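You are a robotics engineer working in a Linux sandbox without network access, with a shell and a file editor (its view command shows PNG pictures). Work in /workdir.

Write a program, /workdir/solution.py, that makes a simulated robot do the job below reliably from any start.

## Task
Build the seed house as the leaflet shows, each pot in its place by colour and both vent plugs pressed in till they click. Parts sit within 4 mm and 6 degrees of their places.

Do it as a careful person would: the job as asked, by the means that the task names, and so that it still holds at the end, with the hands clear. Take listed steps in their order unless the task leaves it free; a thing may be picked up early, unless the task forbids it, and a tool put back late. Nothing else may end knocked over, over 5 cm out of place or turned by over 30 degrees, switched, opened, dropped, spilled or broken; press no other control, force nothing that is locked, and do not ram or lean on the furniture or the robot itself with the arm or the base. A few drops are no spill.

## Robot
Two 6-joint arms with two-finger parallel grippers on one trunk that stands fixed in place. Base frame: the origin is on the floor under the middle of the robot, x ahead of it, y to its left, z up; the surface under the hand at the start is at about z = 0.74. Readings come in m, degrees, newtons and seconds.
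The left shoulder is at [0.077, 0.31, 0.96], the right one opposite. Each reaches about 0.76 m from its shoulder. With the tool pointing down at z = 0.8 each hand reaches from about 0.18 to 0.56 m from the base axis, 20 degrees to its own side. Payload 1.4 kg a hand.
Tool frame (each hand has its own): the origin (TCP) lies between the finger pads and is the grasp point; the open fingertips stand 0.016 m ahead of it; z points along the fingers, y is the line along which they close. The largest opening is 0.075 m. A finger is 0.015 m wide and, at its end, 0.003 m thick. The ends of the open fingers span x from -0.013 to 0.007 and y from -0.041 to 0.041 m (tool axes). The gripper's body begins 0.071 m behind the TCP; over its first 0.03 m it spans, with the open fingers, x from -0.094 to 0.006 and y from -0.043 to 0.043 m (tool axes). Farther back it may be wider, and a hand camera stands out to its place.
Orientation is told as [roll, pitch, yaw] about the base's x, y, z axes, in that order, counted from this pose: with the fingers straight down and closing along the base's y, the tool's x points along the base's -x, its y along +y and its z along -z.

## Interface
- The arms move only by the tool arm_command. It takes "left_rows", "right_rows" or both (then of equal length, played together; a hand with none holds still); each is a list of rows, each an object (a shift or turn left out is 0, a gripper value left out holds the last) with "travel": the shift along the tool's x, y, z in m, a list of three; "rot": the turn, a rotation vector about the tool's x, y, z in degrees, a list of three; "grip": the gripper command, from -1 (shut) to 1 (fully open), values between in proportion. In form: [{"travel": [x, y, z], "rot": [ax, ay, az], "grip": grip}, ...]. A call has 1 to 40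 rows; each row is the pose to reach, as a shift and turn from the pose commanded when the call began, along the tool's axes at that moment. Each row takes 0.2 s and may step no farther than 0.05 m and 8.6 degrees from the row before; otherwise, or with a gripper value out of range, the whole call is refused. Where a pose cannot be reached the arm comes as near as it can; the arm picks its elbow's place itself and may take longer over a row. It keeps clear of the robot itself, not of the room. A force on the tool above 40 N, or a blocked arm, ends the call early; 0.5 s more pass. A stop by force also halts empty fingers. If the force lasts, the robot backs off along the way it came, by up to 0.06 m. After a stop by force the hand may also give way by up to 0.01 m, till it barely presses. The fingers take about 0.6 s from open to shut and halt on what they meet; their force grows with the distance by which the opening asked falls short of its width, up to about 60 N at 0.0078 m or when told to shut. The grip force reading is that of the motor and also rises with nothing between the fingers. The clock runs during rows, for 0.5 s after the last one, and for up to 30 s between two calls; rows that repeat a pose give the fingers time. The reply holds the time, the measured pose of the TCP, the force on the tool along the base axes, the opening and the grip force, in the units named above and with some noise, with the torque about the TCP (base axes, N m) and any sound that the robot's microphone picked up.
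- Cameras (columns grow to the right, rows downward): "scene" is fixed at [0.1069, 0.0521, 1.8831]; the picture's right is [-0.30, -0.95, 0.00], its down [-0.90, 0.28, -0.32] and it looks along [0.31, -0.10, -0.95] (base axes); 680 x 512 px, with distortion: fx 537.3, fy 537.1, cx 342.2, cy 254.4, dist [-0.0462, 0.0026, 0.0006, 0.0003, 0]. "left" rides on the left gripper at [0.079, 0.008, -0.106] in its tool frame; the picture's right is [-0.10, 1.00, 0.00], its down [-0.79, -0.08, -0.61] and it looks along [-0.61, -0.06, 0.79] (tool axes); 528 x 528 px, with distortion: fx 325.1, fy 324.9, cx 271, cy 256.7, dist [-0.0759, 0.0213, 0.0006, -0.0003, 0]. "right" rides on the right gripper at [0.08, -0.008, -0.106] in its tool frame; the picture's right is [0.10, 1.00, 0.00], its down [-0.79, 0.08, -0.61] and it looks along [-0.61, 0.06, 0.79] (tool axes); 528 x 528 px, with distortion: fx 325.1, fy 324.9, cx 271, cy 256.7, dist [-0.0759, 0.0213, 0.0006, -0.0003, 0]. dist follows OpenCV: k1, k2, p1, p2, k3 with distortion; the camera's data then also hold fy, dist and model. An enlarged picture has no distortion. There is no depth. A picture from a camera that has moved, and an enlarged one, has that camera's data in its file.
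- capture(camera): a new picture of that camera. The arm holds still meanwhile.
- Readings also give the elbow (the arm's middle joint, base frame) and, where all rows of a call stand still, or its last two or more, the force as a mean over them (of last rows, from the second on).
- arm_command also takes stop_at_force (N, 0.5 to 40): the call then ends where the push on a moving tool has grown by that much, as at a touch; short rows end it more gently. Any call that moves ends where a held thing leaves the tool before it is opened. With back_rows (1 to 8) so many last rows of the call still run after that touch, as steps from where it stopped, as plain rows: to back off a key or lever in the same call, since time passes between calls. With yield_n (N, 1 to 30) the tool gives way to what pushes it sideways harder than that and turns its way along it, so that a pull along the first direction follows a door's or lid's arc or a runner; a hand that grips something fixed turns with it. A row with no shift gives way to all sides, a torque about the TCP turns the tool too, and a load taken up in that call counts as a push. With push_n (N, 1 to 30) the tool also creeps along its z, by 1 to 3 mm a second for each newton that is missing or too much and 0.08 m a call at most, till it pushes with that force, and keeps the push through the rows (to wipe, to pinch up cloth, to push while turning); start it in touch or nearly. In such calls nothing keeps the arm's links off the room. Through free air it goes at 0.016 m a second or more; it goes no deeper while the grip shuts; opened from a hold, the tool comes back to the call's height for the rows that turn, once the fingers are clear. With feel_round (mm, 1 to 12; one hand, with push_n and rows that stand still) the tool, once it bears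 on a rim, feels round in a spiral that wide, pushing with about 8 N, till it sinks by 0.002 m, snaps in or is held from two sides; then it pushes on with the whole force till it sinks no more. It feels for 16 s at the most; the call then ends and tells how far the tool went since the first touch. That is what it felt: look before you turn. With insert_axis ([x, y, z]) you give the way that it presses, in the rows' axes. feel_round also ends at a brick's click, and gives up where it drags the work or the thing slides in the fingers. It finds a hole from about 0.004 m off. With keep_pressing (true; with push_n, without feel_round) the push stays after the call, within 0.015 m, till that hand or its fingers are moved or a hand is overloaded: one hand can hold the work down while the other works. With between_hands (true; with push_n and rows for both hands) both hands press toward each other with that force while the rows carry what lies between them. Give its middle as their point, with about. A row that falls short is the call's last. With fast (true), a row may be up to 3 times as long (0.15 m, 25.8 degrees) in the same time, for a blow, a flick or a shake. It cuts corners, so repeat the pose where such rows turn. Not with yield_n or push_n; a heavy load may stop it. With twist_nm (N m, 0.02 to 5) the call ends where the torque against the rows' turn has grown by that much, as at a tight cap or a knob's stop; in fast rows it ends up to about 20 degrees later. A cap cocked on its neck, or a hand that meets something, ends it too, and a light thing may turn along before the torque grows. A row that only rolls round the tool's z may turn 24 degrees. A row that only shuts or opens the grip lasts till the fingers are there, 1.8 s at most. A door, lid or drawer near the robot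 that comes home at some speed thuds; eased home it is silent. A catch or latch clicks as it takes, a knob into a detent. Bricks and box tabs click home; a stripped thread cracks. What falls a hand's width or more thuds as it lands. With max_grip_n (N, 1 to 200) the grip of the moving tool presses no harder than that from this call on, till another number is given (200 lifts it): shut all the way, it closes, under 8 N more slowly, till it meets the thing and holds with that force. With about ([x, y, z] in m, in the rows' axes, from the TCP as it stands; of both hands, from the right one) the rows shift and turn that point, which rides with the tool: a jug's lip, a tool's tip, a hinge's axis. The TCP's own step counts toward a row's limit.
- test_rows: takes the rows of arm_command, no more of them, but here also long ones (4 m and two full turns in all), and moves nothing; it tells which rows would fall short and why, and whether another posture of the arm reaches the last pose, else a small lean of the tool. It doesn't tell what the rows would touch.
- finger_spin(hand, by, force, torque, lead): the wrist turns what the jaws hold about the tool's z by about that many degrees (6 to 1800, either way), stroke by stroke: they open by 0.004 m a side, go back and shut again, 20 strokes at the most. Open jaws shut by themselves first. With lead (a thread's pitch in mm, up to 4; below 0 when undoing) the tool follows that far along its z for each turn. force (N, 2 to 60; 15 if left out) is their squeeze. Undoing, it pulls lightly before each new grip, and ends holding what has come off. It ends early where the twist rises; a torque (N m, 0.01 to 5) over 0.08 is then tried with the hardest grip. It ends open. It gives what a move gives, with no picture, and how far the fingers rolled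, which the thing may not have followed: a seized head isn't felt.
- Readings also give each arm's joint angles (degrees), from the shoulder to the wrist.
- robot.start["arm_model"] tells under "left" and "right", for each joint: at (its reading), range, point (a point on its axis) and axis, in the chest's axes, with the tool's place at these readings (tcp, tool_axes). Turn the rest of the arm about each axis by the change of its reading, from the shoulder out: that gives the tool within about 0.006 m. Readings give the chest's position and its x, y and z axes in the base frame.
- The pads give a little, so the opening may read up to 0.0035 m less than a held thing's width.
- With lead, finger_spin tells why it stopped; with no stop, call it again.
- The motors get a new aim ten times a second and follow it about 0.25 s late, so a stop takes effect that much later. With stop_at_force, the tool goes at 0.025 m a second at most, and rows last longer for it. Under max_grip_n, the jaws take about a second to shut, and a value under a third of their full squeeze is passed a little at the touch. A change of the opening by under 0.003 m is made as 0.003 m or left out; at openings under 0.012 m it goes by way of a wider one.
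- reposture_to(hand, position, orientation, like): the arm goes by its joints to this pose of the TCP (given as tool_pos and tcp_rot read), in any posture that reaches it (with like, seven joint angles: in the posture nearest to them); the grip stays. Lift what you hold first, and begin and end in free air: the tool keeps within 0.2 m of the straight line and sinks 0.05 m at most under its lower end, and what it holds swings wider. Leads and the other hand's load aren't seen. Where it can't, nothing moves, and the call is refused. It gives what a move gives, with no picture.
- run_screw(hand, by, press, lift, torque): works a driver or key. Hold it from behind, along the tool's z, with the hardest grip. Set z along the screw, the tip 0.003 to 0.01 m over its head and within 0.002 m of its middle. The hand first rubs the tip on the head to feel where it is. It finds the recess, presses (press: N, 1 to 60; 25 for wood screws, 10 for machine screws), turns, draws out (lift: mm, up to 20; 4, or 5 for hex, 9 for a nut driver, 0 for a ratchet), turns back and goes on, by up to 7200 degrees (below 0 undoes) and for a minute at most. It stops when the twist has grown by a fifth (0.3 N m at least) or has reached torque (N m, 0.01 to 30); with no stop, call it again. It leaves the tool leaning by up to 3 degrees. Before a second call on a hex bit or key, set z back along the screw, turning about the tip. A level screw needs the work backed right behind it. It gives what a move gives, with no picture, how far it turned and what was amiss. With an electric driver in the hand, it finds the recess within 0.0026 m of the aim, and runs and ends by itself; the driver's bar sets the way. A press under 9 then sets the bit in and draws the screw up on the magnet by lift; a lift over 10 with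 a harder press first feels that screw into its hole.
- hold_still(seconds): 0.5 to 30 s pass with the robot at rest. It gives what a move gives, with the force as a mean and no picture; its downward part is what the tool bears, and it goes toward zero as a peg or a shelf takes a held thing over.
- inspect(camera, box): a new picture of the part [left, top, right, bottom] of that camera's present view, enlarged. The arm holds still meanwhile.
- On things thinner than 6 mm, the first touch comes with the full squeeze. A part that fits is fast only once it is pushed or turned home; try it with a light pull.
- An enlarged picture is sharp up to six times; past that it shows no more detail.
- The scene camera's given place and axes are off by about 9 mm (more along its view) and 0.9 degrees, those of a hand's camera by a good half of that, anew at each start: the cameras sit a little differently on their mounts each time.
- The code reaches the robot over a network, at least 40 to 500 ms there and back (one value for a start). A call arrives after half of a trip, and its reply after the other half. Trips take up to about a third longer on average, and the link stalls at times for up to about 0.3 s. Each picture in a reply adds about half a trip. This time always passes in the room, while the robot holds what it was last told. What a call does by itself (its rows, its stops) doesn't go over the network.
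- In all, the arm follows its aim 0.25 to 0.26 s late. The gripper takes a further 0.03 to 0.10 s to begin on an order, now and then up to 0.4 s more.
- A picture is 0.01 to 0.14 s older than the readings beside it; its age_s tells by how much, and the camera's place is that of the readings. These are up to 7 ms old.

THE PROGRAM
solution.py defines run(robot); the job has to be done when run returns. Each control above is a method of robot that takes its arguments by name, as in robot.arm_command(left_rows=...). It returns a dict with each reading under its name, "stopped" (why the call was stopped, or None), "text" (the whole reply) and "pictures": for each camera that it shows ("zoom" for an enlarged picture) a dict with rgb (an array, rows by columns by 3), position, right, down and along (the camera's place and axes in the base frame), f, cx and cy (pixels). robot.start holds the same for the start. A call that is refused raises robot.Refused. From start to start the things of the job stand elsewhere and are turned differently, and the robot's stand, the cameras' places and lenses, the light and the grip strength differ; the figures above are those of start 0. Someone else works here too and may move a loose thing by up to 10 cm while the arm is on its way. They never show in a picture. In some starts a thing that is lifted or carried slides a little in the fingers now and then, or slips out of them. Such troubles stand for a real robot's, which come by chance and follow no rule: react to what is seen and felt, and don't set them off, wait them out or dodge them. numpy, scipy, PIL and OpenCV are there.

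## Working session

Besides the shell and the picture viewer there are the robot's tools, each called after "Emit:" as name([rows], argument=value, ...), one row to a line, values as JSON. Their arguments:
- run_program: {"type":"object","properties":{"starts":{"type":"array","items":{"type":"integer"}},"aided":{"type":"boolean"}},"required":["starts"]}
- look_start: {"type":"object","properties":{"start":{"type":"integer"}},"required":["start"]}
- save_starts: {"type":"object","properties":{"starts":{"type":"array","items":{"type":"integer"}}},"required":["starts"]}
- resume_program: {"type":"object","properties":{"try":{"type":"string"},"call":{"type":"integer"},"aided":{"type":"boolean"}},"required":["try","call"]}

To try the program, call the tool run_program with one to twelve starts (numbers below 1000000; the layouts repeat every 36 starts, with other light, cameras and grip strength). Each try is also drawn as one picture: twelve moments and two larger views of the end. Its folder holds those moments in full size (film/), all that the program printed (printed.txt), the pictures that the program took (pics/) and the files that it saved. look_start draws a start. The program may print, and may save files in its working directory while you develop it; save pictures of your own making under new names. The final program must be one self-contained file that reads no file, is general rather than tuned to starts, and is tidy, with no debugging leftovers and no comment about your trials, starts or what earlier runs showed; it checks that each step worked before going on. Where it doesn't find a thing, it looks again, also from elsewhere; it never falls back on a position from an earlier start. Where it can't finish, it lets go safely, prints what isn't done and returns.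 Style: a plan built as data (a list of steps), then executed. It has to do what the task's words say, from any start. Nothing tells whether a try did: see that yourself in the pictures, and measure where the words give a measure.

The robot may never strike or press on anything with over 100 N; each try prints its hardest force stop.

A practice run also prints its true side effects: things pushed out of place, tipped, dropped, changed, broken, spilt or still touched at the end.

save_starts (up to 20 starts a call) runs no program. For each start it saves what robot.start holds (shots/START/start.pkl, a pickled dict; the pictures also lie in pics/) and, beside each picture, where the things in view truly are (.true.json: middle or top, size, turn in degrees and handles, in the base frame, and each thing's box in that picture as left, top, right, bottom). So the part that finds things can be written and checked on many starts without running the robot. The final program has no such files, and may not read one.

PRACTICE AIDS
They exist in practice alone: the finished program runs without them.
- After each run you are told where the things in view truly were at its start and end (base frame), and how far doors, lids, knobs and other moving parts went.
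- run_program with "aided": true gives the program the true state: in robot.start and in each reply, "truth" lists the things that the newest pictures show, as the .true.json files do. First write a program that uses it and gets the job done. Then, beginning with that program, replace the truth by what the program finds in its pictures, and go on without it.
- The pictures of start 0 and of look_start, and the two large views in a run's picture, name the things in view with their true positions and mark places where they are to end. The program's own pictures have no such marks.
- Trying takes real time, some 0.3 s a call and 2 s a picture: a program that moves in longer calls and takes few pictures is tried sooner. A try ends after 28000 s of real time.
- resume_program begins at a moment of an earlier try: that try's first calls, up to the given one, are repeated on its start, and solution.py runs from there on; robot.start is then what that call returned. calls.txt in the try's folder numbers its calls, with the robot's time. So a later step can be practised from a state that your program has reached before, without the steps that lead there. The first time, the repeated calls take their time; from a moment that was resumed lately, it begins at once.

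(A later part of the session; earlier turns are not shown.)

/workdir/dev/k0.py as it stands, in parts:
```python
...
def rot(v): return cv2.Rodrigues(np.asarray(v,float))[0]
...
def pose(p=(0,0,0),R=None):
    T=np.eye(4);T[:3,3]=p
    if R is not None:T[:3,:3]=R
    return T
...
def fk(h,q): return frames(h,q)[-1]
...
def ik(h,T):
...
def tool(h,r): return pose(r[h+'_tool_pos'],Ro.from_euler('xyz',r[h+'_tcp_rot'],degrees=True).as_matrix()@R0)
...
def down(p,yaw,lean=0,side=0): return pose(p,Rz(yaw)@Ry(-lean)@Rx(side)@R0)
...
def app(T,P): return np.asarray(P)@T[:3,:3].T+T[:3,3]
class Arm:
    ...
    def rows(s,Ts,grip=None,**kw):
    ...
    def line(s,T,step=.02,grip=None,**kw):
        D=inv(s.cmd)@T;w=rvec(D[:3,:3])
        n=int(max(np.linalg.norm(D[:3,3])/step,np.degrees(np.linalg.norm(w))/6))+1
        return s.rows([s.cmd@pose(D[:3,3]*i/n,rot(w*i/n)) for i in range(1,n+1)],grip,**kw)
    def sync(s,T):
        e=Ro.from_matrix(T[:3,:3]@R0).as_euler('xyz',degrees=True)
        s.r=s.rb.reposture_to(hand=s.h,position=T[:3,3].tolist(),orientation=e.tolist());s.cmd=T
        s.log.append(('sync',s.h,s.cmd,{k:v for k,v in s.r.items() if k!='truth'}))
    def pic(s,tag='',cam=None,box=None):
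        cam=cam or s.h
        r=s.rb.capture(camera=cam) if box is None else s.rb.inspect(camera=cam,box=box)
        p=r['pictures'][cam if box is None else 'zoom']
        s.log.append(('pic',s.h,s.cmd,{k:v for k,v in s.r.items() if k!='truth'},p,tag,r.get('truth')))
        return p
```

View /workdir/pics/a.png

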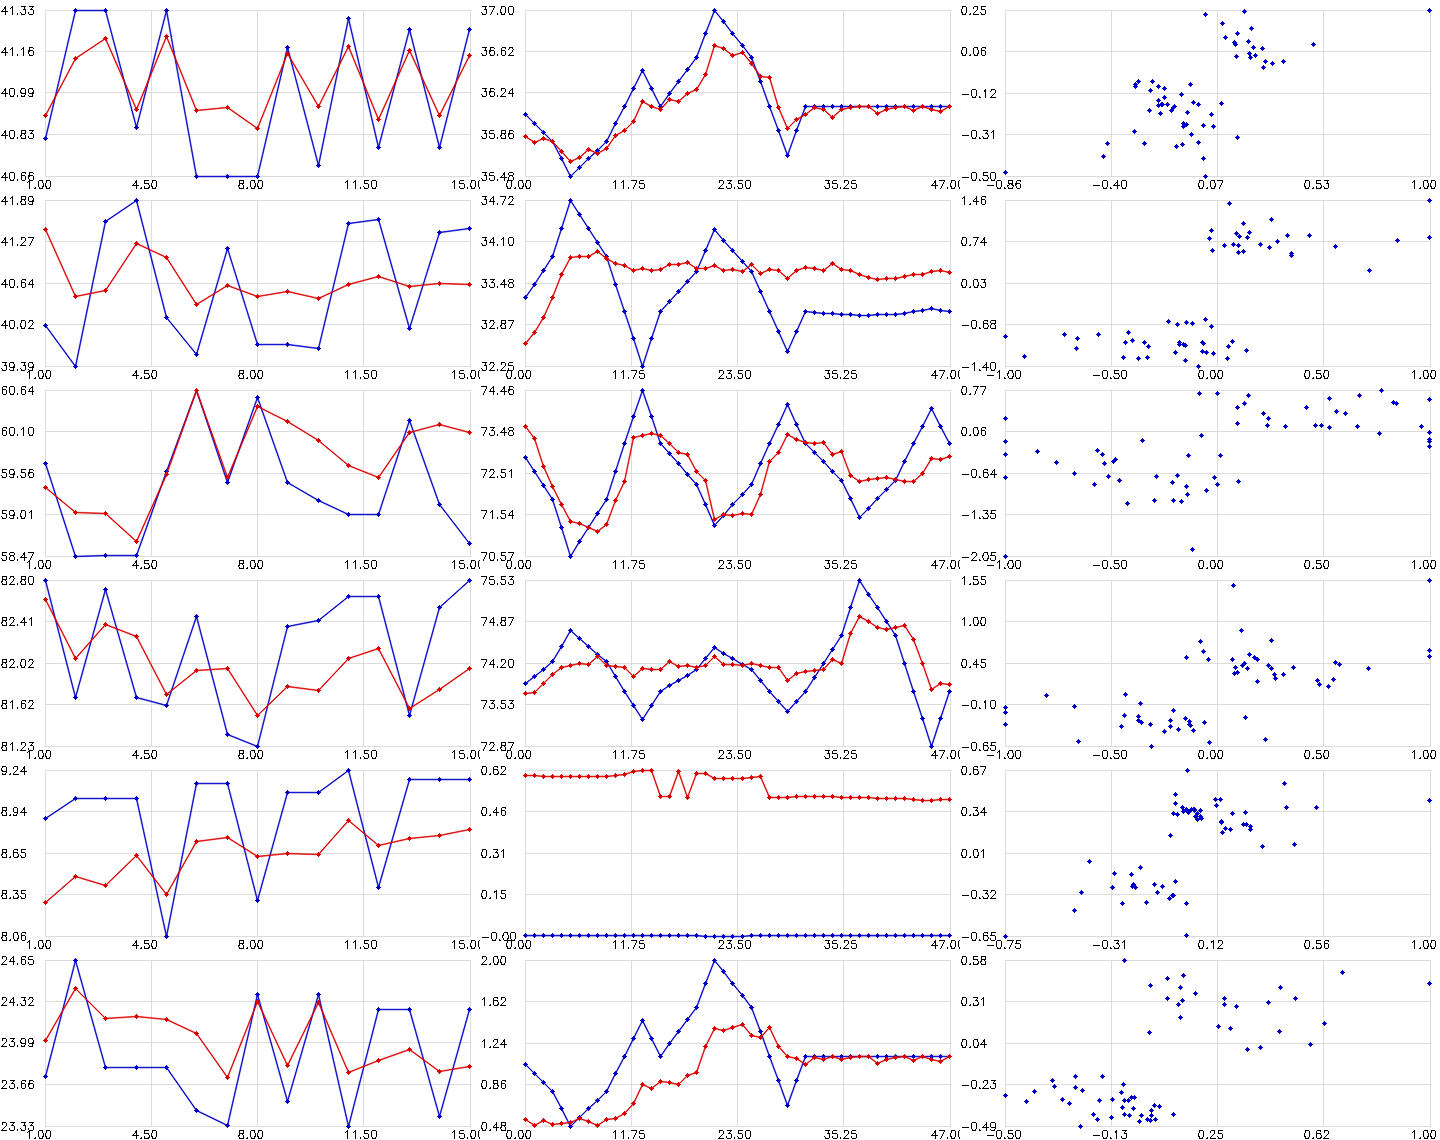

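```bash
cd /workdir; cat > dev/e4.py <<'E'
def run(robot):
    log=[];h='right';a=Arm(robot,h,log);rng=np.random.default_rng(2)
    mode={-90:'A',-83:'B',-1:'C'}[int([t for t in robot.start['truth'] if t['name']=='seed house base'][0]['yaw'])]
    A=Arm(robot,'left',log);A.sync(down((.27,.45,.96),20))
    T0=down((.34,0,.93),20);a.sync(T0);tip=(0,0,.11)
    b=np.array([.28,.85,.65,.6,.45,.5])
    def err(T): 
        t=tool(h,a.r);return (app(t,tip)-app(T,tip))*1000
    for k in range(9):
        T=pose(rng.uniform(-.03,.03,3))@T0@pose(R=rot(rng.normal(0,.05,3)))
        qs=ik(h,T);es=[];up=ik(h,pose((0,0,.015))@T)-qs
        s=np.where(abs(up)>.3,np.sign(up),1);back=s*np.maximum(abs(up),2*b+.8)
        c=qs-s*b;a.line(fk(h,c+back))
        for it in range(5):
            w={'A':[1,1,.75,.5,.25,0,0],'B':[1,1,.5,0,0],'C':[1,1,.8,.6,.45,.3,.2,.12,.06,0,0]}[mode]
            a.rows([fk(h,c+back*x) for x in w])
            e=qs-ik(h,tool(h,a.r));c=c+e*(1 if it==0 else .7)
            es.append(err(T).round(1).tolist())
        print(*es)
    for i in range(5):
        a.r=robot.hold_still(seconds=.5);print(a.r['right_tool_pos'],a.r['right_tcp_rot'],a.r['right_joint angles'])
    for i in range(3): p=a.pic();print(p['position'],p['along'])
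    pickle.dump(log,open('log.pkl','wb'))
E
cat dev/k0.py dev/e4.py > solution.py
```

```text
(no output)
```

Emit:
run_program(starts=[12,4,29], aided=true)

```text
start 12: the program ran to its end; ended at 104 s after 64 calls; force stops 0; side effects: none; picture: runs/008_start12/film.png
truly, at the start (base frame, m): seed house base middle [0.358, 0.001, 0.754], turned -90.0 degrees; seedling pot middle [0.207, 0.155, 0.763], turned 63.0 degrees; seedling pot middle [0.371, 0.18, 0.763], turned -43.0 degrees; seedling pot middle [0.185, 0.26, 0.763], turned -68.0 degrees; seedling pot middle [0.371, 0.256, 0.763], turned 51.0 degrees; seedling pot middle [0.257, 0.255, 0.763], turned 89.0 degrees; seedling pot middle [0.292, 0.179, 0.763], turned 156.0 degrees; corner post middle [0.42, -0.386, 0.808], turned -56.0 degrees; corner post middle [0.463, -0.357, 0.808], turned -56.0 degrees; corner post middle [0.377, -0.415, 0.808], turned -56.0 degrees; corner post middle [0.334, -0.444, 0.808], turned -56.0 degrees; long pane middle [0.355, -0.281, 0.796], turned 0.0 degrees; long pane middle [0.355, -0.245, 0.796], turned 0.0 degrees; short pane middle [0.355, -0.209, 0.796], turned 0.0 degrees; short pane middle [0.355, -0.173, 0.796], turned 0.0 degrees; seed house roof middle [0.261, 0.432, 0.758], turned 86.0 degrees
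truly, at the end (base frame, m): seed house base middle [0.358, 0.001, 0.754], turned -90.0 degrees; seedling pot middle [0.207, 0.155, 0.763], turned 63.0 degrees; seedling pot middle [0.371, 0.18, 0.763], turned -43.0 degrees; seedling pot middle [0.185, 0.26, 0.763], turned -68.0 degrees; seedling pot middle [0.371, 0.256, 0.763], turned 51.0 degrees; seedling pot middle [0.257, 0.255, 0.763], turned 89.0 degrees; seedling pot middle [0.292, 0.179, 0.763], turned 156.0 degrees; corner post middle [0.42, -0.386, 0.808], turned -56.0 degrees; corner post middle [0.463, -0.357, 0.808], turned -56.0 degrees; corner post middle [0.377, -0.415, 0.808], turned -56.0 degrees; corner post middle [0.334, -0.444, 0.808], turned -56.0 degrees; long pane middle [0.355, -0.281, 0.796], turned 0.0 degrees; long pane middle [0.355, -0.245, 0.796], turned 0.0 degrees; short pane middle [0.355, -0.209, 0.796], turned 0.0 degrees; short pane middle [0.355, -0.173, 0.796], turned 0.0 degrees; seed house roof middle [0.261, 0.432, 0.758], turned 86.0 degrees
[-0.1, -2.1, -2.1] [-1.4, 0.2, -0.8] [-0.3, 0.6, 0.5] [0.6, 0.0, 0.6] [-0.2, -0.1, -1.2]
[-0.3, -1.8, -2.4] [-2.4, 0.1, -0.6] [-0.4, -0.1, 0.2] [1.4, 0.3, 0.4] [-0.3, -0.6, 0.5]
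[-1.9, -2.3, -2.9] [0.3, 0.0, 0.0] [-0.7, -0.0, -1.3] [0.6, 0.8, -0.3] [-0.4, -0.3, 1.4]
[-1.3, -0.9, -1.8] [0.7, -0.7, -1.1] [-0.7, -0.2, -0.4] [0.6, -0.5, -1.0] [-1.0, -0.5, -0.1]
[-1.0, -1.0, -2.3] [0.3, 0.6, 0.1] [-0.3, -0.2, -1.2] [0.7, -0.3, 0.7] [-0.5, 0.4, -1.0]
[1.3, -1.2, -4.7] [0.7, 2.4, 6.0] [1.6, 0.3, 1.7] [-3.9, 4.2, 5.9] [-8.8, 9.2, 6.0]
[-19.2, 11.5, 2.9] [-0.6, -0.3, 0.2] [0.7, 0.4, 2.4] [-2.3, 6.9, 9.7] [-5.7, 9.4, 9.8]
[-28.5, 11.7, 0.9] [0.1, -1.0, 6.6] [0.1, 1.5, 4.2] [-4.4, 1.8, 4.7] [-9.6, 7.6, 5.1]
[-44.8, 26.7, 15.8] [-4.9, -4.8, -3.7] [-1.0, -0.9, -1.1] [-0.6, -0.6, -0.3] [0.1, -0.9, -0.1]
[0.3162, -0.0286, 0.942] [4.0, 0.6, 16.4] [42.0, 30.7, 0.0, 74.4, 73.7, 86.1, 25.7]
[0.3162, -0.0286, 0.942] [4.0, 0.6, 16.4] [42.0, 30.6, 0.0, 74.5, 73.7, 86.1, 25.7]
[0.3162, -0.0287, 0.942] [4.0, 0.6, 16.3] [42.0, 30.6, 0.0, 74.5, 73.7, 86.1, 25.7]
[0.3162, -0.0287, 0.942] [4.0, 0.6, 16.3] [42.0, 30.6, 0.0, 74.5, 73.7, 86.1, 25.7]
[0.3162, -0.0288, 0.942] [4.0, 0.6, 16.3] [42.0, 30.6, 0.0, 74.5, 73.7, 86.1, 25.7]
[ 0.2455 -0.0657  1.049 ] [ 0.5431  0.2798 -0.7917]
[ 0.2455 -0.0657  1.049 ] [ 0.5431  0.2798 -0.7917]
[ 0.2455 -0.0657  1.049 ] [ 0.5431  0.2798 -0.7917]

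start 4: the program crashed; ended at 77 s after 53 calls; force stops 0; side effects: none; picture: runs/008_start4/film.png
truly, at the start (base frame, m): seed house base middle [0.398, 0.046, 0.754], turned -83.0 degrees; seedling pot middle [0.212, 0.17, 0.763], turned -101.0 degrees; seedling pot middle [0.421, 0.23, 0.763], turned -43.0 degrees; seedling pot middle [0.238, 0.259, 0.763], turned 14.0 degrees; seedling pot middle [0.415, 0.32, 0.763], turned 88.0 degrees; seedling pot middle [0.312, 0.326, 0.763], turned -145.0 degrees; seedling pot middle [0.325, 0.231, 0.763], turned 131.0 degrees; corner post middle [0.399, -0.359, 0.808], turned -110.0 degrees; corner post middle [0.448, -0.376, 0.808], turned -110.0 degrees; corner post middle [0.35, -0.341, 0.808], turned -110.0 degrees; corner post middle [0.301, -0.323, 0.808], turned -110.0 degrees; long pane middle [0.342, -0.25, 0.796], turned -2.0 degrees; long pane middle [0.343, -0.214, 0.796], turned -2.0 degrees; short pane middle [0.344, -0.178, 0.796], turned -2.0 degrees; short pane middle [0.346, -0.142, 0.796], turned -2.0 degrees; seed house roof middle [0.41, 0.468, 0.758], turned -1.0 degrees
truly, at the end (base frame, m): seed house base middle [0.398, 0.046, 0.754], turned -83.0 degrees; seedling pot middle [0.212, 0.17, 0.763], turned -101.0 degrees; seedling pot middle [0.421, 0.23, 0.763], turned -43.0 degrees; seedling pot middle [0.238, 0.259, 0.763], turned 14.0 degrees; seedling pot middle [0.415, 0.32, 0.763], turned 88.0 degrees; seedling pot middle [0.312, 0.326, 0.763], turned -145.0 degrees; seedling pot middle [0.325, 0.231, 0.763], turned 131.0 degrees; corner post middle [0.399, -0.359, 0.808], turned -110.0 degrees; corner post middle [0.448, -0.376, 0.808], turned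 -110.0 degrees; corner post middle [0.35, -0.341, 0.808], turned -110.0 degrees; long pane middle [0.342, -0.25, 0.796], turned -2.0 degrees; long pane middle [0.343, -0.214, 0.796], turned -2.0 degrees; short pane middle [0.344, -0.178, 0.796], turned -2.0 degrees; short pane middle [0.346, -0.142, 0.796], turned -2.0 degrees; seed house roof middle [0.41, 0.468, 0.758], turned -1.0 degrees; vent plug middle [0.558, 0.167, 0.752], turned -51.0 degrees
[-0.1, -0.6, -1.1] [-1.6, 1.6, -0.7] [-0.9, -0.7, -1.9] [1.3, -0.2, 1.9] [-0.6, -0.6, 0.5]
[-0.2, -0.7, -2.4] [-0.1, 1.4, 2.6] [-1.0, -1.5, -1.1] [-1.1, -0.4, -2.5] [-0.3, 0.5, 0.2]
[-0.9, -0.8, -2.9] [-0.8, 1.1, 0.9] [-0.2, -0.6, 1.5] [0.8, 0.6, 0.4] [-0.7, -1.4, -1.9]
[-2.5, -0.8, -2.9] [0.0, 1.0, 0.6] [1.4, -0.9, 1.0] [1.3, -0.9, -0.2] [0.0, 1.4, 0.2]
[-3.4, -1.7, -5.1] [2.6, 1.6, 2.8] [-0.3, -1.1, -0.5] [-1.2, 0.2, -1.1] [0.5, -0.8, 0.8]
[1.0, 0.5, -3.8] [-4.0, 5.3, 10.8] [-5.6, 7.3, 10.7] [-8.5, 7.8, 9.8] [-11.9, 10.2, 9.3]
[-28.0, 17.4, -0.6] [0.2, -0.1, 5.9] [1.6, 0.6, 2.1] [0.5, -0.1, 0.4] [-3.0, -1.1, -6.2]
[-26.7, 19.4, 4.1] [-13.9, 12.2, 10.4] [-14.2, 11.9, 10.2] [-16.9, 12.7, 8.6] [-17.6, 13.1, 8.5]
Traceback (most recent call last):
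  File "solution.py", line 107, in run
    a.rows([fk(h,c+back*x) for x in w])
    ~~~~~~^^^^^^^^^^^^^^^^^^^^^^^^^^^^^
  File "solution.py", line 66, in rows
    s.r=s.rb.arm_command(**{s.h+'_rows':rows},**kw);s.cmd=Ts[-1]
        ~~~~~~~~~~~~~~~~^^^^^^^^^^^^^^^^^^^^^^^^^^^
Refused: row 1 steps farther than a row can; nothing moved

start 29: the program crashed; ended at 119 s after 53 calls; force stops 0; side effects: none; picture: runs/008_start29/film.png
truly, at the start (base frame, m): seed house base middle [0.388, 0.013, 0.754], turned -1.0 degrees; seedling pot middle [0.219, 0.148, 0.763], turned -88.0 degrees; seedling pot middle [0.481, 0.173, 0.763], turned -72.0 degrees; seedling pot middle [0.228, 0.219, 0.763], turned -47.0 degrees; seedling pot middle [0.465, 0.279, 0.763], turned 102.0 degrees; seedling pot middle [0.409, 0.185, 0.763], turned 103.0 degrees; seedling pot middle [0.305, 0.184, 0.763], turned 97.0 degrees; corner post middle [0.362, -0.324, 0.808], turned -90.0 degrees; corner post middle [0.414, -0.324, 0.808], turned -90.0 degrees; corner post middle [0.31, -0.324, 0.808], turned -90.0 degrees; corner post middle [0.258, -0.323, 0.808], turned -94.0 degrees; long pane middle [0.397, -0.237, 0.796], turned 6.0 degrees; long pane middle [0.394, -0.202, 0.796], turned 6.0 degrees; short pane middle [0.39, -0.166, 0.796], turned 6.0 degrees; short pane middle [0.387, -0.13, 0.796], turned 6.0 degrees; seed house roof middle [0.381, 0.458, 0.758], turned 81.0 degrees
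truly, at the end (base frame, m): seed house base middle [0.388, 0.013, 0.754], turned -1.0 degrees; seedling pot middle [0.219, 0.148, 0.763], turned -88.0 degrees; seedling pot middle [0.481, 0.173, 0.763], turned -72.0 degrees; seedling pot middle [0.228, 0.219, 0.763], turned -47.0 degrees; seedling pot middle [0.465, 0.279, 0.763], turned 102.0 degrees; seedling pot middle [0.409, 0.185, 0.763], turned 103.0 degrees; seedling pot middle [0.305, 0.184, 0.763], turned 97.0 degrees; corner post middle [0.362, -0.324, 0.808], turned -90.0 degrees; corner post middle [0.414, -0.324, 0.808], turned -90.0 degrees; corner post middle [0.31, -0.324, 0.808], turned -90.0 degrees; corner post middle [0.258, -0.323, 0.808], turned -94.0 degrees; long pane middle [0.397, -0.237, 0.796], turned 6.0 degrees; long pane middle [0.394, -0.202, 0.796], turned 6.0 degrees; short pane middle [0.39, -0.166, 0.796], turned 6.0 degrees; short pane middle [0.387, -0.13, 0.796], turned 6.0 degrees; seed house roof middle [0.381, 0.458, 0.758], turned 81.0 degrees
[-1.2, -0.9, -2.0] [0.3, 0.2, -0.1] [-0.3, -0.7, 0.3] [0.9, -0.2, -0.5] [-0.9, 0.6, 0.1]
[-1.4, -0.5, -2.1] [-0.1, 0.1, 0.6] [0.2, 0.2, -0.6] [-1.8, -0.4, -0.5] [1.2, -0.9, 1.1]
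[-2.0, -0.9, -2.1] [-0.1, -0.2, -1.0] [0.4, 0.4, 1.6] [-0.3, -0.8, 0.8] [0.8, 0.1, -1.6]
[-2.0, -0.2, -2.2] [-0.4, -1.5, -0.4] [1.0, 0.6, 0.7] [-0.4, -0.3, 0.2] [0.2, 0.6, 0.3]
[-1.7, -0.2, -1.3] [0.9, -0.6, -0.1] [-1.2, -0.6, -1.2] [2.3, -0.5, 1.0] [-1.6, 0.1, -1.5]
[-0.3, 0.2, -3.9] [-4.9, 6.7, 10.0] [-6.4, 8.5, 10.1] [-10.9, 6.8, 9.1] [-11.8, 8.7, 9.2]
[-30.0, 16.7, -1.8] [0.2, -0.7, 2.1] [0.6, 0.8, 6.6] [-0.5, -0.6, -2.7] [-1.4, 0.2, -1.4]
[-29.3, 19.2, 2.1] [-14.3, 12.9, 12.3] [-14.5, 13.9, 12.4] [-16.2, 12.0, 10.2] [-16.8, 12.4, 10.1]
Traceback (most recent call last):
  File "solution.py", line 107, in run
    a.rows([fk(h,c+back*x) for x in w])
    ~~~~~~^^^^^^^^^^^^^^^^^^^^^^^^^^^^^
  File "solution.py", line 66, in rows
    s.r=s.rb.arm_command(**{s.h+'_rows':rows},**kw);s.cmd=Ts[-1]
        ~~~~~~~~~~~~~~~~^^^^^^^^^^^^^^^^^^^^^^^^^^^
Refused: row 1 steps farther than a row can; nothing moved
```

```bash
cd /workdir; ls; ls dev; wc -l dev/*.py; cat dev/k0.py
```

```text
dev
pics
runs
shots
solution.py
start0
e1.py
e2.py
e3.py
e4.py
fits.pkl
k0.py
kin0.py
leaf0.py
montage.py
ortho.py
plot.py
reach.py
t1.py
t2.py
t3.py
t4.py
t5.py
v0.py
   35 dev/e1.py
   14 dev/e2.py
   27 dev/e3.py
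   23 dev/e4.py
   91 dev/k0.py
   26 dev/kin0.py
   26 dev/leaf0.py
   10 dev/montage.py
   26 dev/ortho.py
   12 dev/plot.py
   64 dev/reach.py
   16 dev/t1.py
   24 dev/t2.py
   27 dev/t3.py
   19 dev/t4.py
   10 dev/t5.py
   69 dev/v0.py
  519 total
import numpy as np, cv2, pickle, time
from scipy.spatial.transform import Rotation as Ro
np.set_printoptions(precision=4,suppress=True,linewidth=160)
R0=np.diag([-1.,1,-1])
def rot(v): return cv2.Rodrigues(np.asarray(v,float))[0]
def rvec(R): return Ro.from_matrix(R).as_rotvec()
def pose(p=(0,0,0),R=None):
    T=np.eye(4);T[:3,3]=p
    if R is not None:T[:3,:3]=R
    return T
def inv(T): return pose(-T[:3,:3].T@T[:3,3],T[:3,:3].T)
def Rx(a): return rot([np.radians(a),0,0])
def Ry(a): return rot([0,np.radians(a),0])
def Rz(a): return rot([0,0,np.radians(a)])
SIDE={'left':1,'right':-1}
def frames(h,q):
    # q: az, shoulder, elbow, wrist pitch, wrist yaw, roll (deg; left-arm-free signs)
    T=pose((.06,.3*SIDE[h],.96),Rz(q[0]));F=[T]
    T=T@pose((.02,0,0),Ry(q[1]));F.append(T)
    T=T@pose((0,0,.264),Ry(q[2]-90));F.append(T)
    T=T@pose((.245,0,.06),Ry(q[3]));F.append(T)
    T=T@pose((.074,0,0),Rz(q[4]));F.append(T)
    T=T@pose((0,0,0),Rx(q[5]));F.append(T)
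    F.append(T@pose((.1663,0,-.044),Ry(90)))
    return F
def fk(h,q): return frames(h,q)[-1]
def readq(h,r):
    a=r[h+'_joint angles'];s=SIDE[h]
    return np.array([-s*a[0],a[1],a[3],a[4],s*(a[5]-90),-s*a[6]])
def ik(h,T):
    R=T[:3,:3];z=R[:,2];W=T[:3,3]-.1663*z-.044*R[:,0]-[.06,.3*SIDE[h],.96]
    az=np.arctan2(W[1],W[0]);r=np.array([np.cos(az),np.sin(az),0]);n=np.array([-r[1],r[0],0])
    pit=np.arctan2(-z[2],z@r)
    a=np.hypot(W[0],W[1])-.02-.074*np.cos(pit);b=W[2]+.074*np.sin(pit)
    L1,L2=.264,np.hypot(.245,.06);d=np.hypot(a,b)
    if d>L1+L2: return None
    e=np.arctan2(b,a)+np.arccos((L1*L1+d*d-L2*L2)/(2*L1*d))
    q2=90-np.degrees(e)
    f=np.degrees(-np.arctan2(b-L1*np.sin(e),a-L1*np.cos(e))+np.arctan2(.06,.245))
    q5=np.degrees(np.arcsin(z@n))
    M=(Rz(np.degrees(az))@Ry(np.degrees(pit))@Rz(q5)).T@R@Ry(-90)
    return np.array([np.degrees(az),q2,f-q2+90,np.degrees(pit)-f,q5,np.degrees(np.arctan2(M[2,1],M[1,1]))])
def okq(q,m=3): return q is not None and abs(q[3])<88-m and abs(q[5])<118-m and abs(q[4])<88-m and 2+m<q[2]<175-m and -88+m<q[1]<118-m
def tool(h,r): return pose(r[h+'_tool_pos'],Ro.from_euler('xyz',r[h+'_tcp_rot'],degrees=True).as_matrix()@R0)
def campose(p):
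    R=np.array([p['right'],p['down'],p['along']]).T
    u,_,v=np.linalg.svd(R);return pose(p['position'],u@v)
def down(p,yaw,lean=0,side=0): return pose(p,Rz(yaw)@Ry(-lean)@Rx(side)@R0)
def proj(p,c):
    x=c[...,0]/c[...,2];y=c[...,1]/c[...,2]
    if 'dist' in p:
        k1,k2,p1,p2,k3=p['dist'];r2=x*x+y*y;g=1+k1*r2+k2*r2*r2
        x,y=x*g+2*p1*x*y+p2*(r2+2*x*x),y*g+p1*(r2+2*y*y)+2*p2*x*y
    return np.stack([p['f']*x+p['cx'],p.get('fy',p['f'])*y+p['cy']],-1)
def app(T,P): return np.asarray(P)@T[:3,:3].T+T[:3,3]
class Arm:
    def __init__(s,robot,h,log):
        s.rb,s.h,s.log=robot,h,log;s.r=robot.start;s.cmd=tool(h,s.r)
    def rows(s,Ts,grip=None,**kw):
        rows=[]
        for T in Ts:
            D=inv(s.cmd)@T
            row={'travel':D[:3,3].tolist(),'rot':np.degrees(rvec(D[:3,:3])).tolist()}
            if grip is not None: row['grip']=grip
            rows.append(row)
        s.r=s.rb.arm_command(**{s.h+'_rows':rows},**kw);s.cmd=Ts[-1]
        s.log.append(('move',s.h,s.cmd,{k:v for k,v in s.r.items() if k!='truth'}))
        if s.r['stopped']: print('STOP',s.r['stopped'])
        return s.r
    def joint(s,T,grip=None):
        q0,q1=ik(s.h,s.cmd),ik(s.h,T)
        for n in range(1,60):
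            Ts=[fk(s.h,q0+(q1-q0)*i/n) for i in range(n+1)]
            D=[inv(a)@b for a,b in zip(Ts,Ts[1:])]
            if max(np.linalg.norm(d[:3,3]) for d in D)<.04 and max(np.linalg.norm(rvec(d[:3,:3])) for d in D)<np.radians(8): break
        Ts=Ts[1:]
        while Ts: s.rows(Ts[:40],grip);Ts=Ts[40:]
    def line(s,T,step=.02,grip=None,**kw):
        D=inv(s.cmd)@T;w=rvec(D[:3,:3])
        n=int(max(np.linalg.norm(D[:3,3])/step,np.degrees(np.linalg.norm(w))/6))+1
        return s.rows([s.cmd@pose(D[:3,3]*i/n,rot(w*i/n)) for i in range(1,n+1)],grip,**kw)
    def sync(s,T):
        e=Ro.from_matrix(T[:3,:3]@R0).as_euler('xyz',degrees=True)
        s.r=s.rb.reposture_to(hand=s.h,position=T[:3,3].tolist(),orientation=e.tolist());s.cmd=T
        s.log.append(('sync',s.h,s.cmd,{k:v for k,v in s.r.items() if k!='truth'}))
    def pic(s,tag='',cam=None,box=None):
        cam=cam or s.h
        r=s.rb.capture(camera=cam) if box is None else s.rb.inspect(camera=cam,box=box)
        p=r['pictures'][cam if box is None else 'zoom']
        s.log.append(('pic',s.h,s.cmd,{k:v for k,v in s.r.items() if k!='truth'},p,tag,r.get('truth')))
        return p
```

```bash
cd /workdir; cat dev/v0.py; cat dev/t3.py; cat dev/reach.py
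```

```text
from k0 import *
from scipy.optimize import least_squares
def seg(a,b,step=.004,trim=.0015):
    a,b=np.array(a,float),np.array(b,float);L=np.linalg.norm(b-a);n=max(1,int((L-2*trim)/step)+1)
    t=trim+(L-2*trim)*(np.arange(n)+.5)/n
    return a+np.outer(t,(b-a)/L),np.tile((b-a)/L,(n,1))
def loop(V,**k):
    S=[seg(V[i],V[(i+1)%len(V)],**k) for i in range(len(V))]
    return np.vstack([s[0] for s in S]),np.vstack([s[1] for s in S])
def rect(cx,cy,a,b,z): return [(cx-a,cy-b,z),(cx+a,cy-b,z),(cx+a,cy+b,z),(cx-a,cy+b,z)]
def circ(cx,cy,r,z,n=24):
    t=np.arange(n)*2*np.pi/n
    return np.c_[cx+r*np.cos(t),cy+r*np.sin(t),np.full(n,z)],np.c_[-np.sin(t),np.cos(t),0*t]
def sample(im,uv):
    return cv2.remap(im,uv[...,0].astype(np.float32),uv[...,1].astype(np.float32),cv2.INTER_CUBIC,borderMode=cv2.BORDER_REPLICATE)
def projn(p,T,P,D):
    a=proj(p,app(T,P));b=proj(p,app(T,P+1e-4*D));t=b-a;t/=np.linalg.norm(t,axis=1)[:,None]
    return a,np.c_[-t[:,1],t[:,0]]
def measure(p,T,P,D,rng,im=None):
    im=p['rgb'].astype(np.float32) if im is None else im
    uv,n=projn(p,T,P,D);s=np.arange(-rng-1,rng+1.01,.5)
    t=np.c_[n[:,1],-n[:,0]]
    pr=sum(sample(im,uv[:,None]+s[None,:,None]*n[:,None]+k*t[:,None]) for k in(-1,0,1))/3
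    g=np.linalg.norm(pr[:,3:]-pr[:,:-3],axis=-1);s=(s[3:]+s[:-3])/2
    k=np.argmax((g*np.exp(-.5*(s/rng)**2))[:,1:-1],1)+1;i=np.arange(len(P))
    for _ in range(2): k=np.clip(k+np.argmax(np.c_[g[i,k-1],g[i,k],g[i,k+1]],1)-1,1,len(s)-2)
    a,b,c=g[i,k-1],g[i,k],g[i,k+1];off=s[k]+.5*np.clip(.5*(a-c)/np.minimum(a-2*b+c,-1e-6),-1,1)
    h,w=im.shape[:2];ok=(uv[:,0]>3)&(uv[:,0]<w-4)&(uv[:,1]>3)&(uv[:,1]<h-4)&(b>6)
    return uv+off[:,None]*n,n,ok,b
def delta(x): return pose(x[:3],rot(x[3:6]))
def fit(p,T,P,D,rngs=(8,5,3,2,2),mask=None):
    for rg in rngs:
        m,n,ok,g=measure(p,T,P,D,rg)
        if mask is not None: ok&=sample(mask,m[None])[0]<.5
        f=lambda x:((proj(p,app(T@delta(x),P[ok]))-m[ok])*n[ok]).sum(1)
        r=least_squares(f,np.zeros(6),loss='cauchy',f_scale=rg/6,x_scale=[.001]*3+[.01]*3);T=T@delta(r.x)
    return T,m,n,ok,r.fun
def coarse(p,T,P,D,R=50,rots=(-6,-3,0,3,6)):
    im=cv2.GaussianBlur(p['rgb'].astype(np.float32),(0,0),2)
    gx,gy=cv2.Sobel(im,-1,1,0),cv2.Sobel(im,-1,0,1);h,w=im.shape[:2]
    G=np.array([np.sqrt(np.minimum(np.linalg.norm(gx*np.cos(a)+gy*np.sin(a),axis=-1),80)) for a in np.arange(8)*np.pi/8]);G-=G.mean(0)
    G=np.pad(G,((0,0),(R+1,R+1),(R+1,R+1)));best=(-1,)
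    for a in rots:
      for sc in (.96,1,1.04):
        T1=T.copy();c=T[:3,3];T1[:3,:3]=rot(c/np.linalg.norm(c)*np.radians(a))@T[:3,:3];T1[:3,3]*=sc
        uv,n=projn(p,T1,P,D);k=np.round(np.arctan2(n[:,1],n[:,0])/(np.pi/8)).astype(int)%8
        S=0
        for (u,v),kk in zip(np.round(uv).astype(int),k):
            if 0<=u<w and 0<=v<h: S=S+G[kk,v+1:v+2*R+2:2,u+1:u+2*R+2:2]
        j=np.unravel_index(np.argmax(S),S.shape)
        if S[j]>best[0]: best=(S[j],T1,uv+[2*j[1]-R,2*j[0]-R],n)
    _,T1,m,n=best;ok=(m>0).all(1)&(m<[w,h]).all(1)
    r=least_squares(lambda x:(proj(p,app(pose(R=rot(x))@T1,P[ok]))-m[ok]).ravel(),np.zeros(3))
    return pose(R=rot(r.x))@T1
def draw(p,T,P,im=None,s=2,col=(255,0,255)):
    if im is None: im=cv2.resize(p['rgb'],None,fx=s,fy=s,interpolation=cv2.INTER_CUBIC)
    for u,v in proj(p,app(T,P)): cv2.circle(im,(int(((u+.5)*s-.5)*16),int(((v+.5)*s-.5)*16)),16,col,-1,cv2.LINE_AA,4)
    return im
def basemodel(d):
    a,b,hx,hy,r,sx,sy,s=d
    S=[loop(rect(0,0,a,b,0),step=.006)]+[circ(i*hx,j*hy,r,0) for i in(-1,0,1) for j in(-1,1)]
    for i in(-1,1):
        for j in(-1,1):
            P,D=loop(rect(0,0,.011,.011,0));S.append((P*s/.011+[i*sx,j*sy,0],D))
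    return np.vstack([x[0] for x in S]),np.vstack([x[1] for x in S])
def loadpic(path):
    import json
    p=json.load(open(path+'.json'));p={k:np.array(v) if isinstance(v,list) else v for k,v in p.items()}
    p['rgb']=cv2.imread(path+'.png')[...,::-1].copy();return p
from v0 import *
out=pickle.load(open('dev/fits.pkl','rb'))
def grav(h,q):
    F=frames(h,q);ms=[(1,F[1],(0,0,.13),1.4),(2,F[2],(.12,0,.05),1.0),(3,F[3],(.05,0,0),.45),(4,F[4],(0,0,0),.4),(5,F[5],(.08,0,0),.7)]
    ax=[2,1,1,1,2,0];t=np.zeros(6)
    for j in range(6):
        for k,T,c,m in ms:
            if k>=j: t[j]+=F[j][:3,ax[j]]@np.cross(app(T,c)-F[j][:3,3],[0,0,-9.81*m])
    return t
for mode in (['off'],['off','sag'],['off','sag','bl'],['off','sag','bl','gain']):
  print(mode)
  for (s,h),(TB,rec) in out.items():
    M=np.mean([r['mount'] for r in rec],0);u,_,v=np.linalg.svd(M[:3,:3]);M[:3,:3]=u@v
    Q=[ik(h,campose(r['p'])@inv(M)) for r in rec];G=[grav(h,q) for q in Q];q0=np.mean(Q,0)
    def errs(x):
        B=TB@pose((x[12],x[13],0),rot([0,0,x[14]]));Mt=M@delta(x[6:12]);E=[]
        for r,q,g in zip(rec,Q,G):
            qq=q+x[:6]
            if 'sag' in mode: qq=qq+x[15:21]*g
            if 'bl' in mode: qq=qq+x[21:27]*np.tanh((q-r['qc'])/.2)
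            if 'gain' in mode: qq=qq+x[27:33]*(q-q0)/57
            E.append(inv(B)@fk(h,qq)@Mt@r['T'])
        return np.array([np.r_[e[:3,3]*1000,np.degrees(rvec(e[:3,:3]))] for e in E])
    sg=np.r_[[3]*6,[.005]*3,[.01]*3,.0004,.0004,.006,[1]*6,[.5]*6,[1]*6]
    r=least_squares(lambda x:np.r_[(errs(x)/[.3,.3,.3,.1,.1,.1]).ravel(),x/sg],np.zeros(33),x_scale=sg);x=r.x
    print(s,h[0],'rms',np.sqrt((errs(x)**2).mean(0)).round(2),'off',x[:6].round(1),'mnt',(x[6:9]*1000).round(1),np.degrees(x[9:12]).round(1),*([ 'sag',x[16:20].round(2)] if 'sag' in mode else []),*(['bl',x[21:27].round(2)] if mode[-1]=='bl' else []),*(['gain',x[27:33].round(2)] if mode[-1]=='gain' else []))
print(np.array(G).round(1)[:5])
from k0 import *
import json
def ikv(h,p,R):
    z=R[...,2];W=p-.1663*z-.044*R[...,0]-[.06,.3*SIDE[h],.96]
    az=np.arctan2(W[...,1],W[...,0]);c,s=np.cos(az),np.sin(az)
    zr=z[...,0]*c+z[...,1]*s;zn=-z[...,0]*s+z[...,1]*c;pit=np.arctan2(-z[...,2],zr)
    a=np.hypot(W[...,0],W[...,1])-.02-.074*np.cos(pit);b=W[...,2]+.074*np.sin(pit)
    L1,L2=.264,np.hypot(.245,.06);d=np.hypot(a,b)
    e=np.arctan2(b,a)+np.arccos(np.clip((L1*L1+d*d-L2*L2)/(2*L1*d),-1,1))
    f=-np.arctan2(b-L1*np.sin(e),a-L1*np.cos(e))+np.arctan2(.06,.245)
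    up=np.stack([np.sin(pit)*c,np.sin(pit)*s,np.cos(pit)],-1)
    roll=np.arctan2((R[...,1]*up).sum(-1),-(R[...,0]*up).sum(-1))
    return d,np.degrees(pit-f),np.degrees(roll)
def margin(h,p,R):
    d,q4,q6=ikv(h,p,R)
    return np.minimum(np.minimum((.5162-d)*1000,(88-abs(q4))*2),(118-abs(q6))*2)
def layout(s):
    d=pickle.load(open(f'shots/{s}/start.pkl','rb'));T={}
    for c in ['scene','left','right']:
        for t in json.load(open(f'shots/{s}/pics/000_{c}.true.json'))['things']: T[(t['name'],tuple(t['centre']))]=t
    es=[]
    for c in ['scene','left','right']:
        p=d['pictures'][c]
        X,Y=np.meshgrid(np.arange(0.05,.45,.004),np.arange(-.4,.5,.01),indexing='ij')
        cc=app(inv(campose(p)),np.stack([X,Y,X*0+.74],-1));uv=proj(p,cc).astype('f');uv[np.hypot(cc[...,0],cc[...,1])>1.1*cc[...,2]]=-9
        im=cv2.remap(p['rgb'],uv[...,0],uv[...,1],cv2.INTER_LINEAR);hsv=cv2.cvtColor(im,cv2.COLOR_RGB2HSV)
        w=((hsv[...,0]>=12)&(hsv[...,0]<25)&(hsv[...,1]>70)&(hsv[...,2]>50)).mean(1)
        es.append(X[np.argmax(w>.5*w.max()),0] if w.max()>.15 else np.nan)
    return list(T.values()),es
if __name__=='__main__':
  for s in range(36):
    T,es=layout(s);g=lambda n:[t for t in T if t['name']==n];xe=np.nanmin(es)
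    panes=g('long pane')+g('short pane');B=g('seed house base')[0]
    rc=np.mean([t['centre'] for t in panes],0)[:2];ry=panes[0]['yaw']
    obs=[app(pose(t['centre'],Rz(ry)),np.c_[np.linspace(-.5,.5,12)*t['size'][0],np.zeros(12),np.zeros(12)]) for t in panes]
    obs.append(app(pose((*rc,0),Rz(ry)),np.c_[np.linspace(-.06,.06,9),np.full(9,.075),np.zeros(9)]))
    obs+= [np.array(t['centre'])+[[0,.02,0]] for t in g('corner post')]
    obs=np.vstack(obs)[:,:2]
    X,Y,W=[a.ravel() for a in np.meshgrid(np.arange(.24,.55,.01),np.arange(-.3,.3,.01),np.arange(0,180,7.5))]
    c,sn=np.cos(np.radians(W)),np.sin(np.radians(W))
    dx,dy=obs[:,0]-X[:,None],obs[:,1]-Y[:,None]
    clear=np.maximum(abs(dx*c[:,None]+dy*sn[:,None])-.125,abs(-dx*sn[:,None]+dy*c[:,None])-.095).min(1)
    ok=(clear>.02)&(X-.125*abs(c)-.095*abs(sn)>xe-.015);X,Y,W,c,sn=X[ok],Y[ok],W[ok],c[ok],sn[ok]
    RW=Ro.from_euler('z',W,degrees=True).as_matrix();C=np.c_[X,Y,0*X]
    def pane(t,slot,dy):
        best=np.full(len(X),-99.)
        for lean in range(-25,31,5):
          for off in (-.03,0,.03):
            G=pose((off,0,-.02),Ry(-lean)@R0)
            pk=-99
            for fl in (0,180):
                A=pose(np.array(t['centre'])+[0,0,.05],Rz(t['yaw']+fl))@G
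                pk=max(pk,margin('right',A[:3,3]+[[0,0,0],[0,0,.04]],A[:3,:3]).min())
            for fl in (0,180):
                A=pose((*slot,.978),Rz(dy+fl))@G
                P=C+RW@A[:3,3];R=RW@A[:3,:3]
                best=np.maximum(best,np.minimum(pk,np.minimum(margin('right',P,R),margin('right',P-[0,0,.1],R))))
        return best
    def pair(ts,slots,dy):
        m=[[pane(t,sl,dy) for sl in slots] for t in ts]
        return np.maximum(np.minimum(m[0][0],m[1][1]),np.minimum(m[0][1],m[1][0]))
    ml=pair(g('long pane'),[(0,.075),(0,-.075)],0);ms=pair(g('short pane'),[(.105,0),(-.105,0)],90)
    m=np.minimum(ml,ms);i=np.argmax(m)
    print(s,'edge',np.round(es,2),'base',B['centre'][:2],'rack',rc.round(2),'best',X[i].round(2),Y[i].round(2),W[i],'m',m[i].round(0),'n>5',(m>5).sum(),'sep',ml.max().round(0),ms.max().round(0))
```

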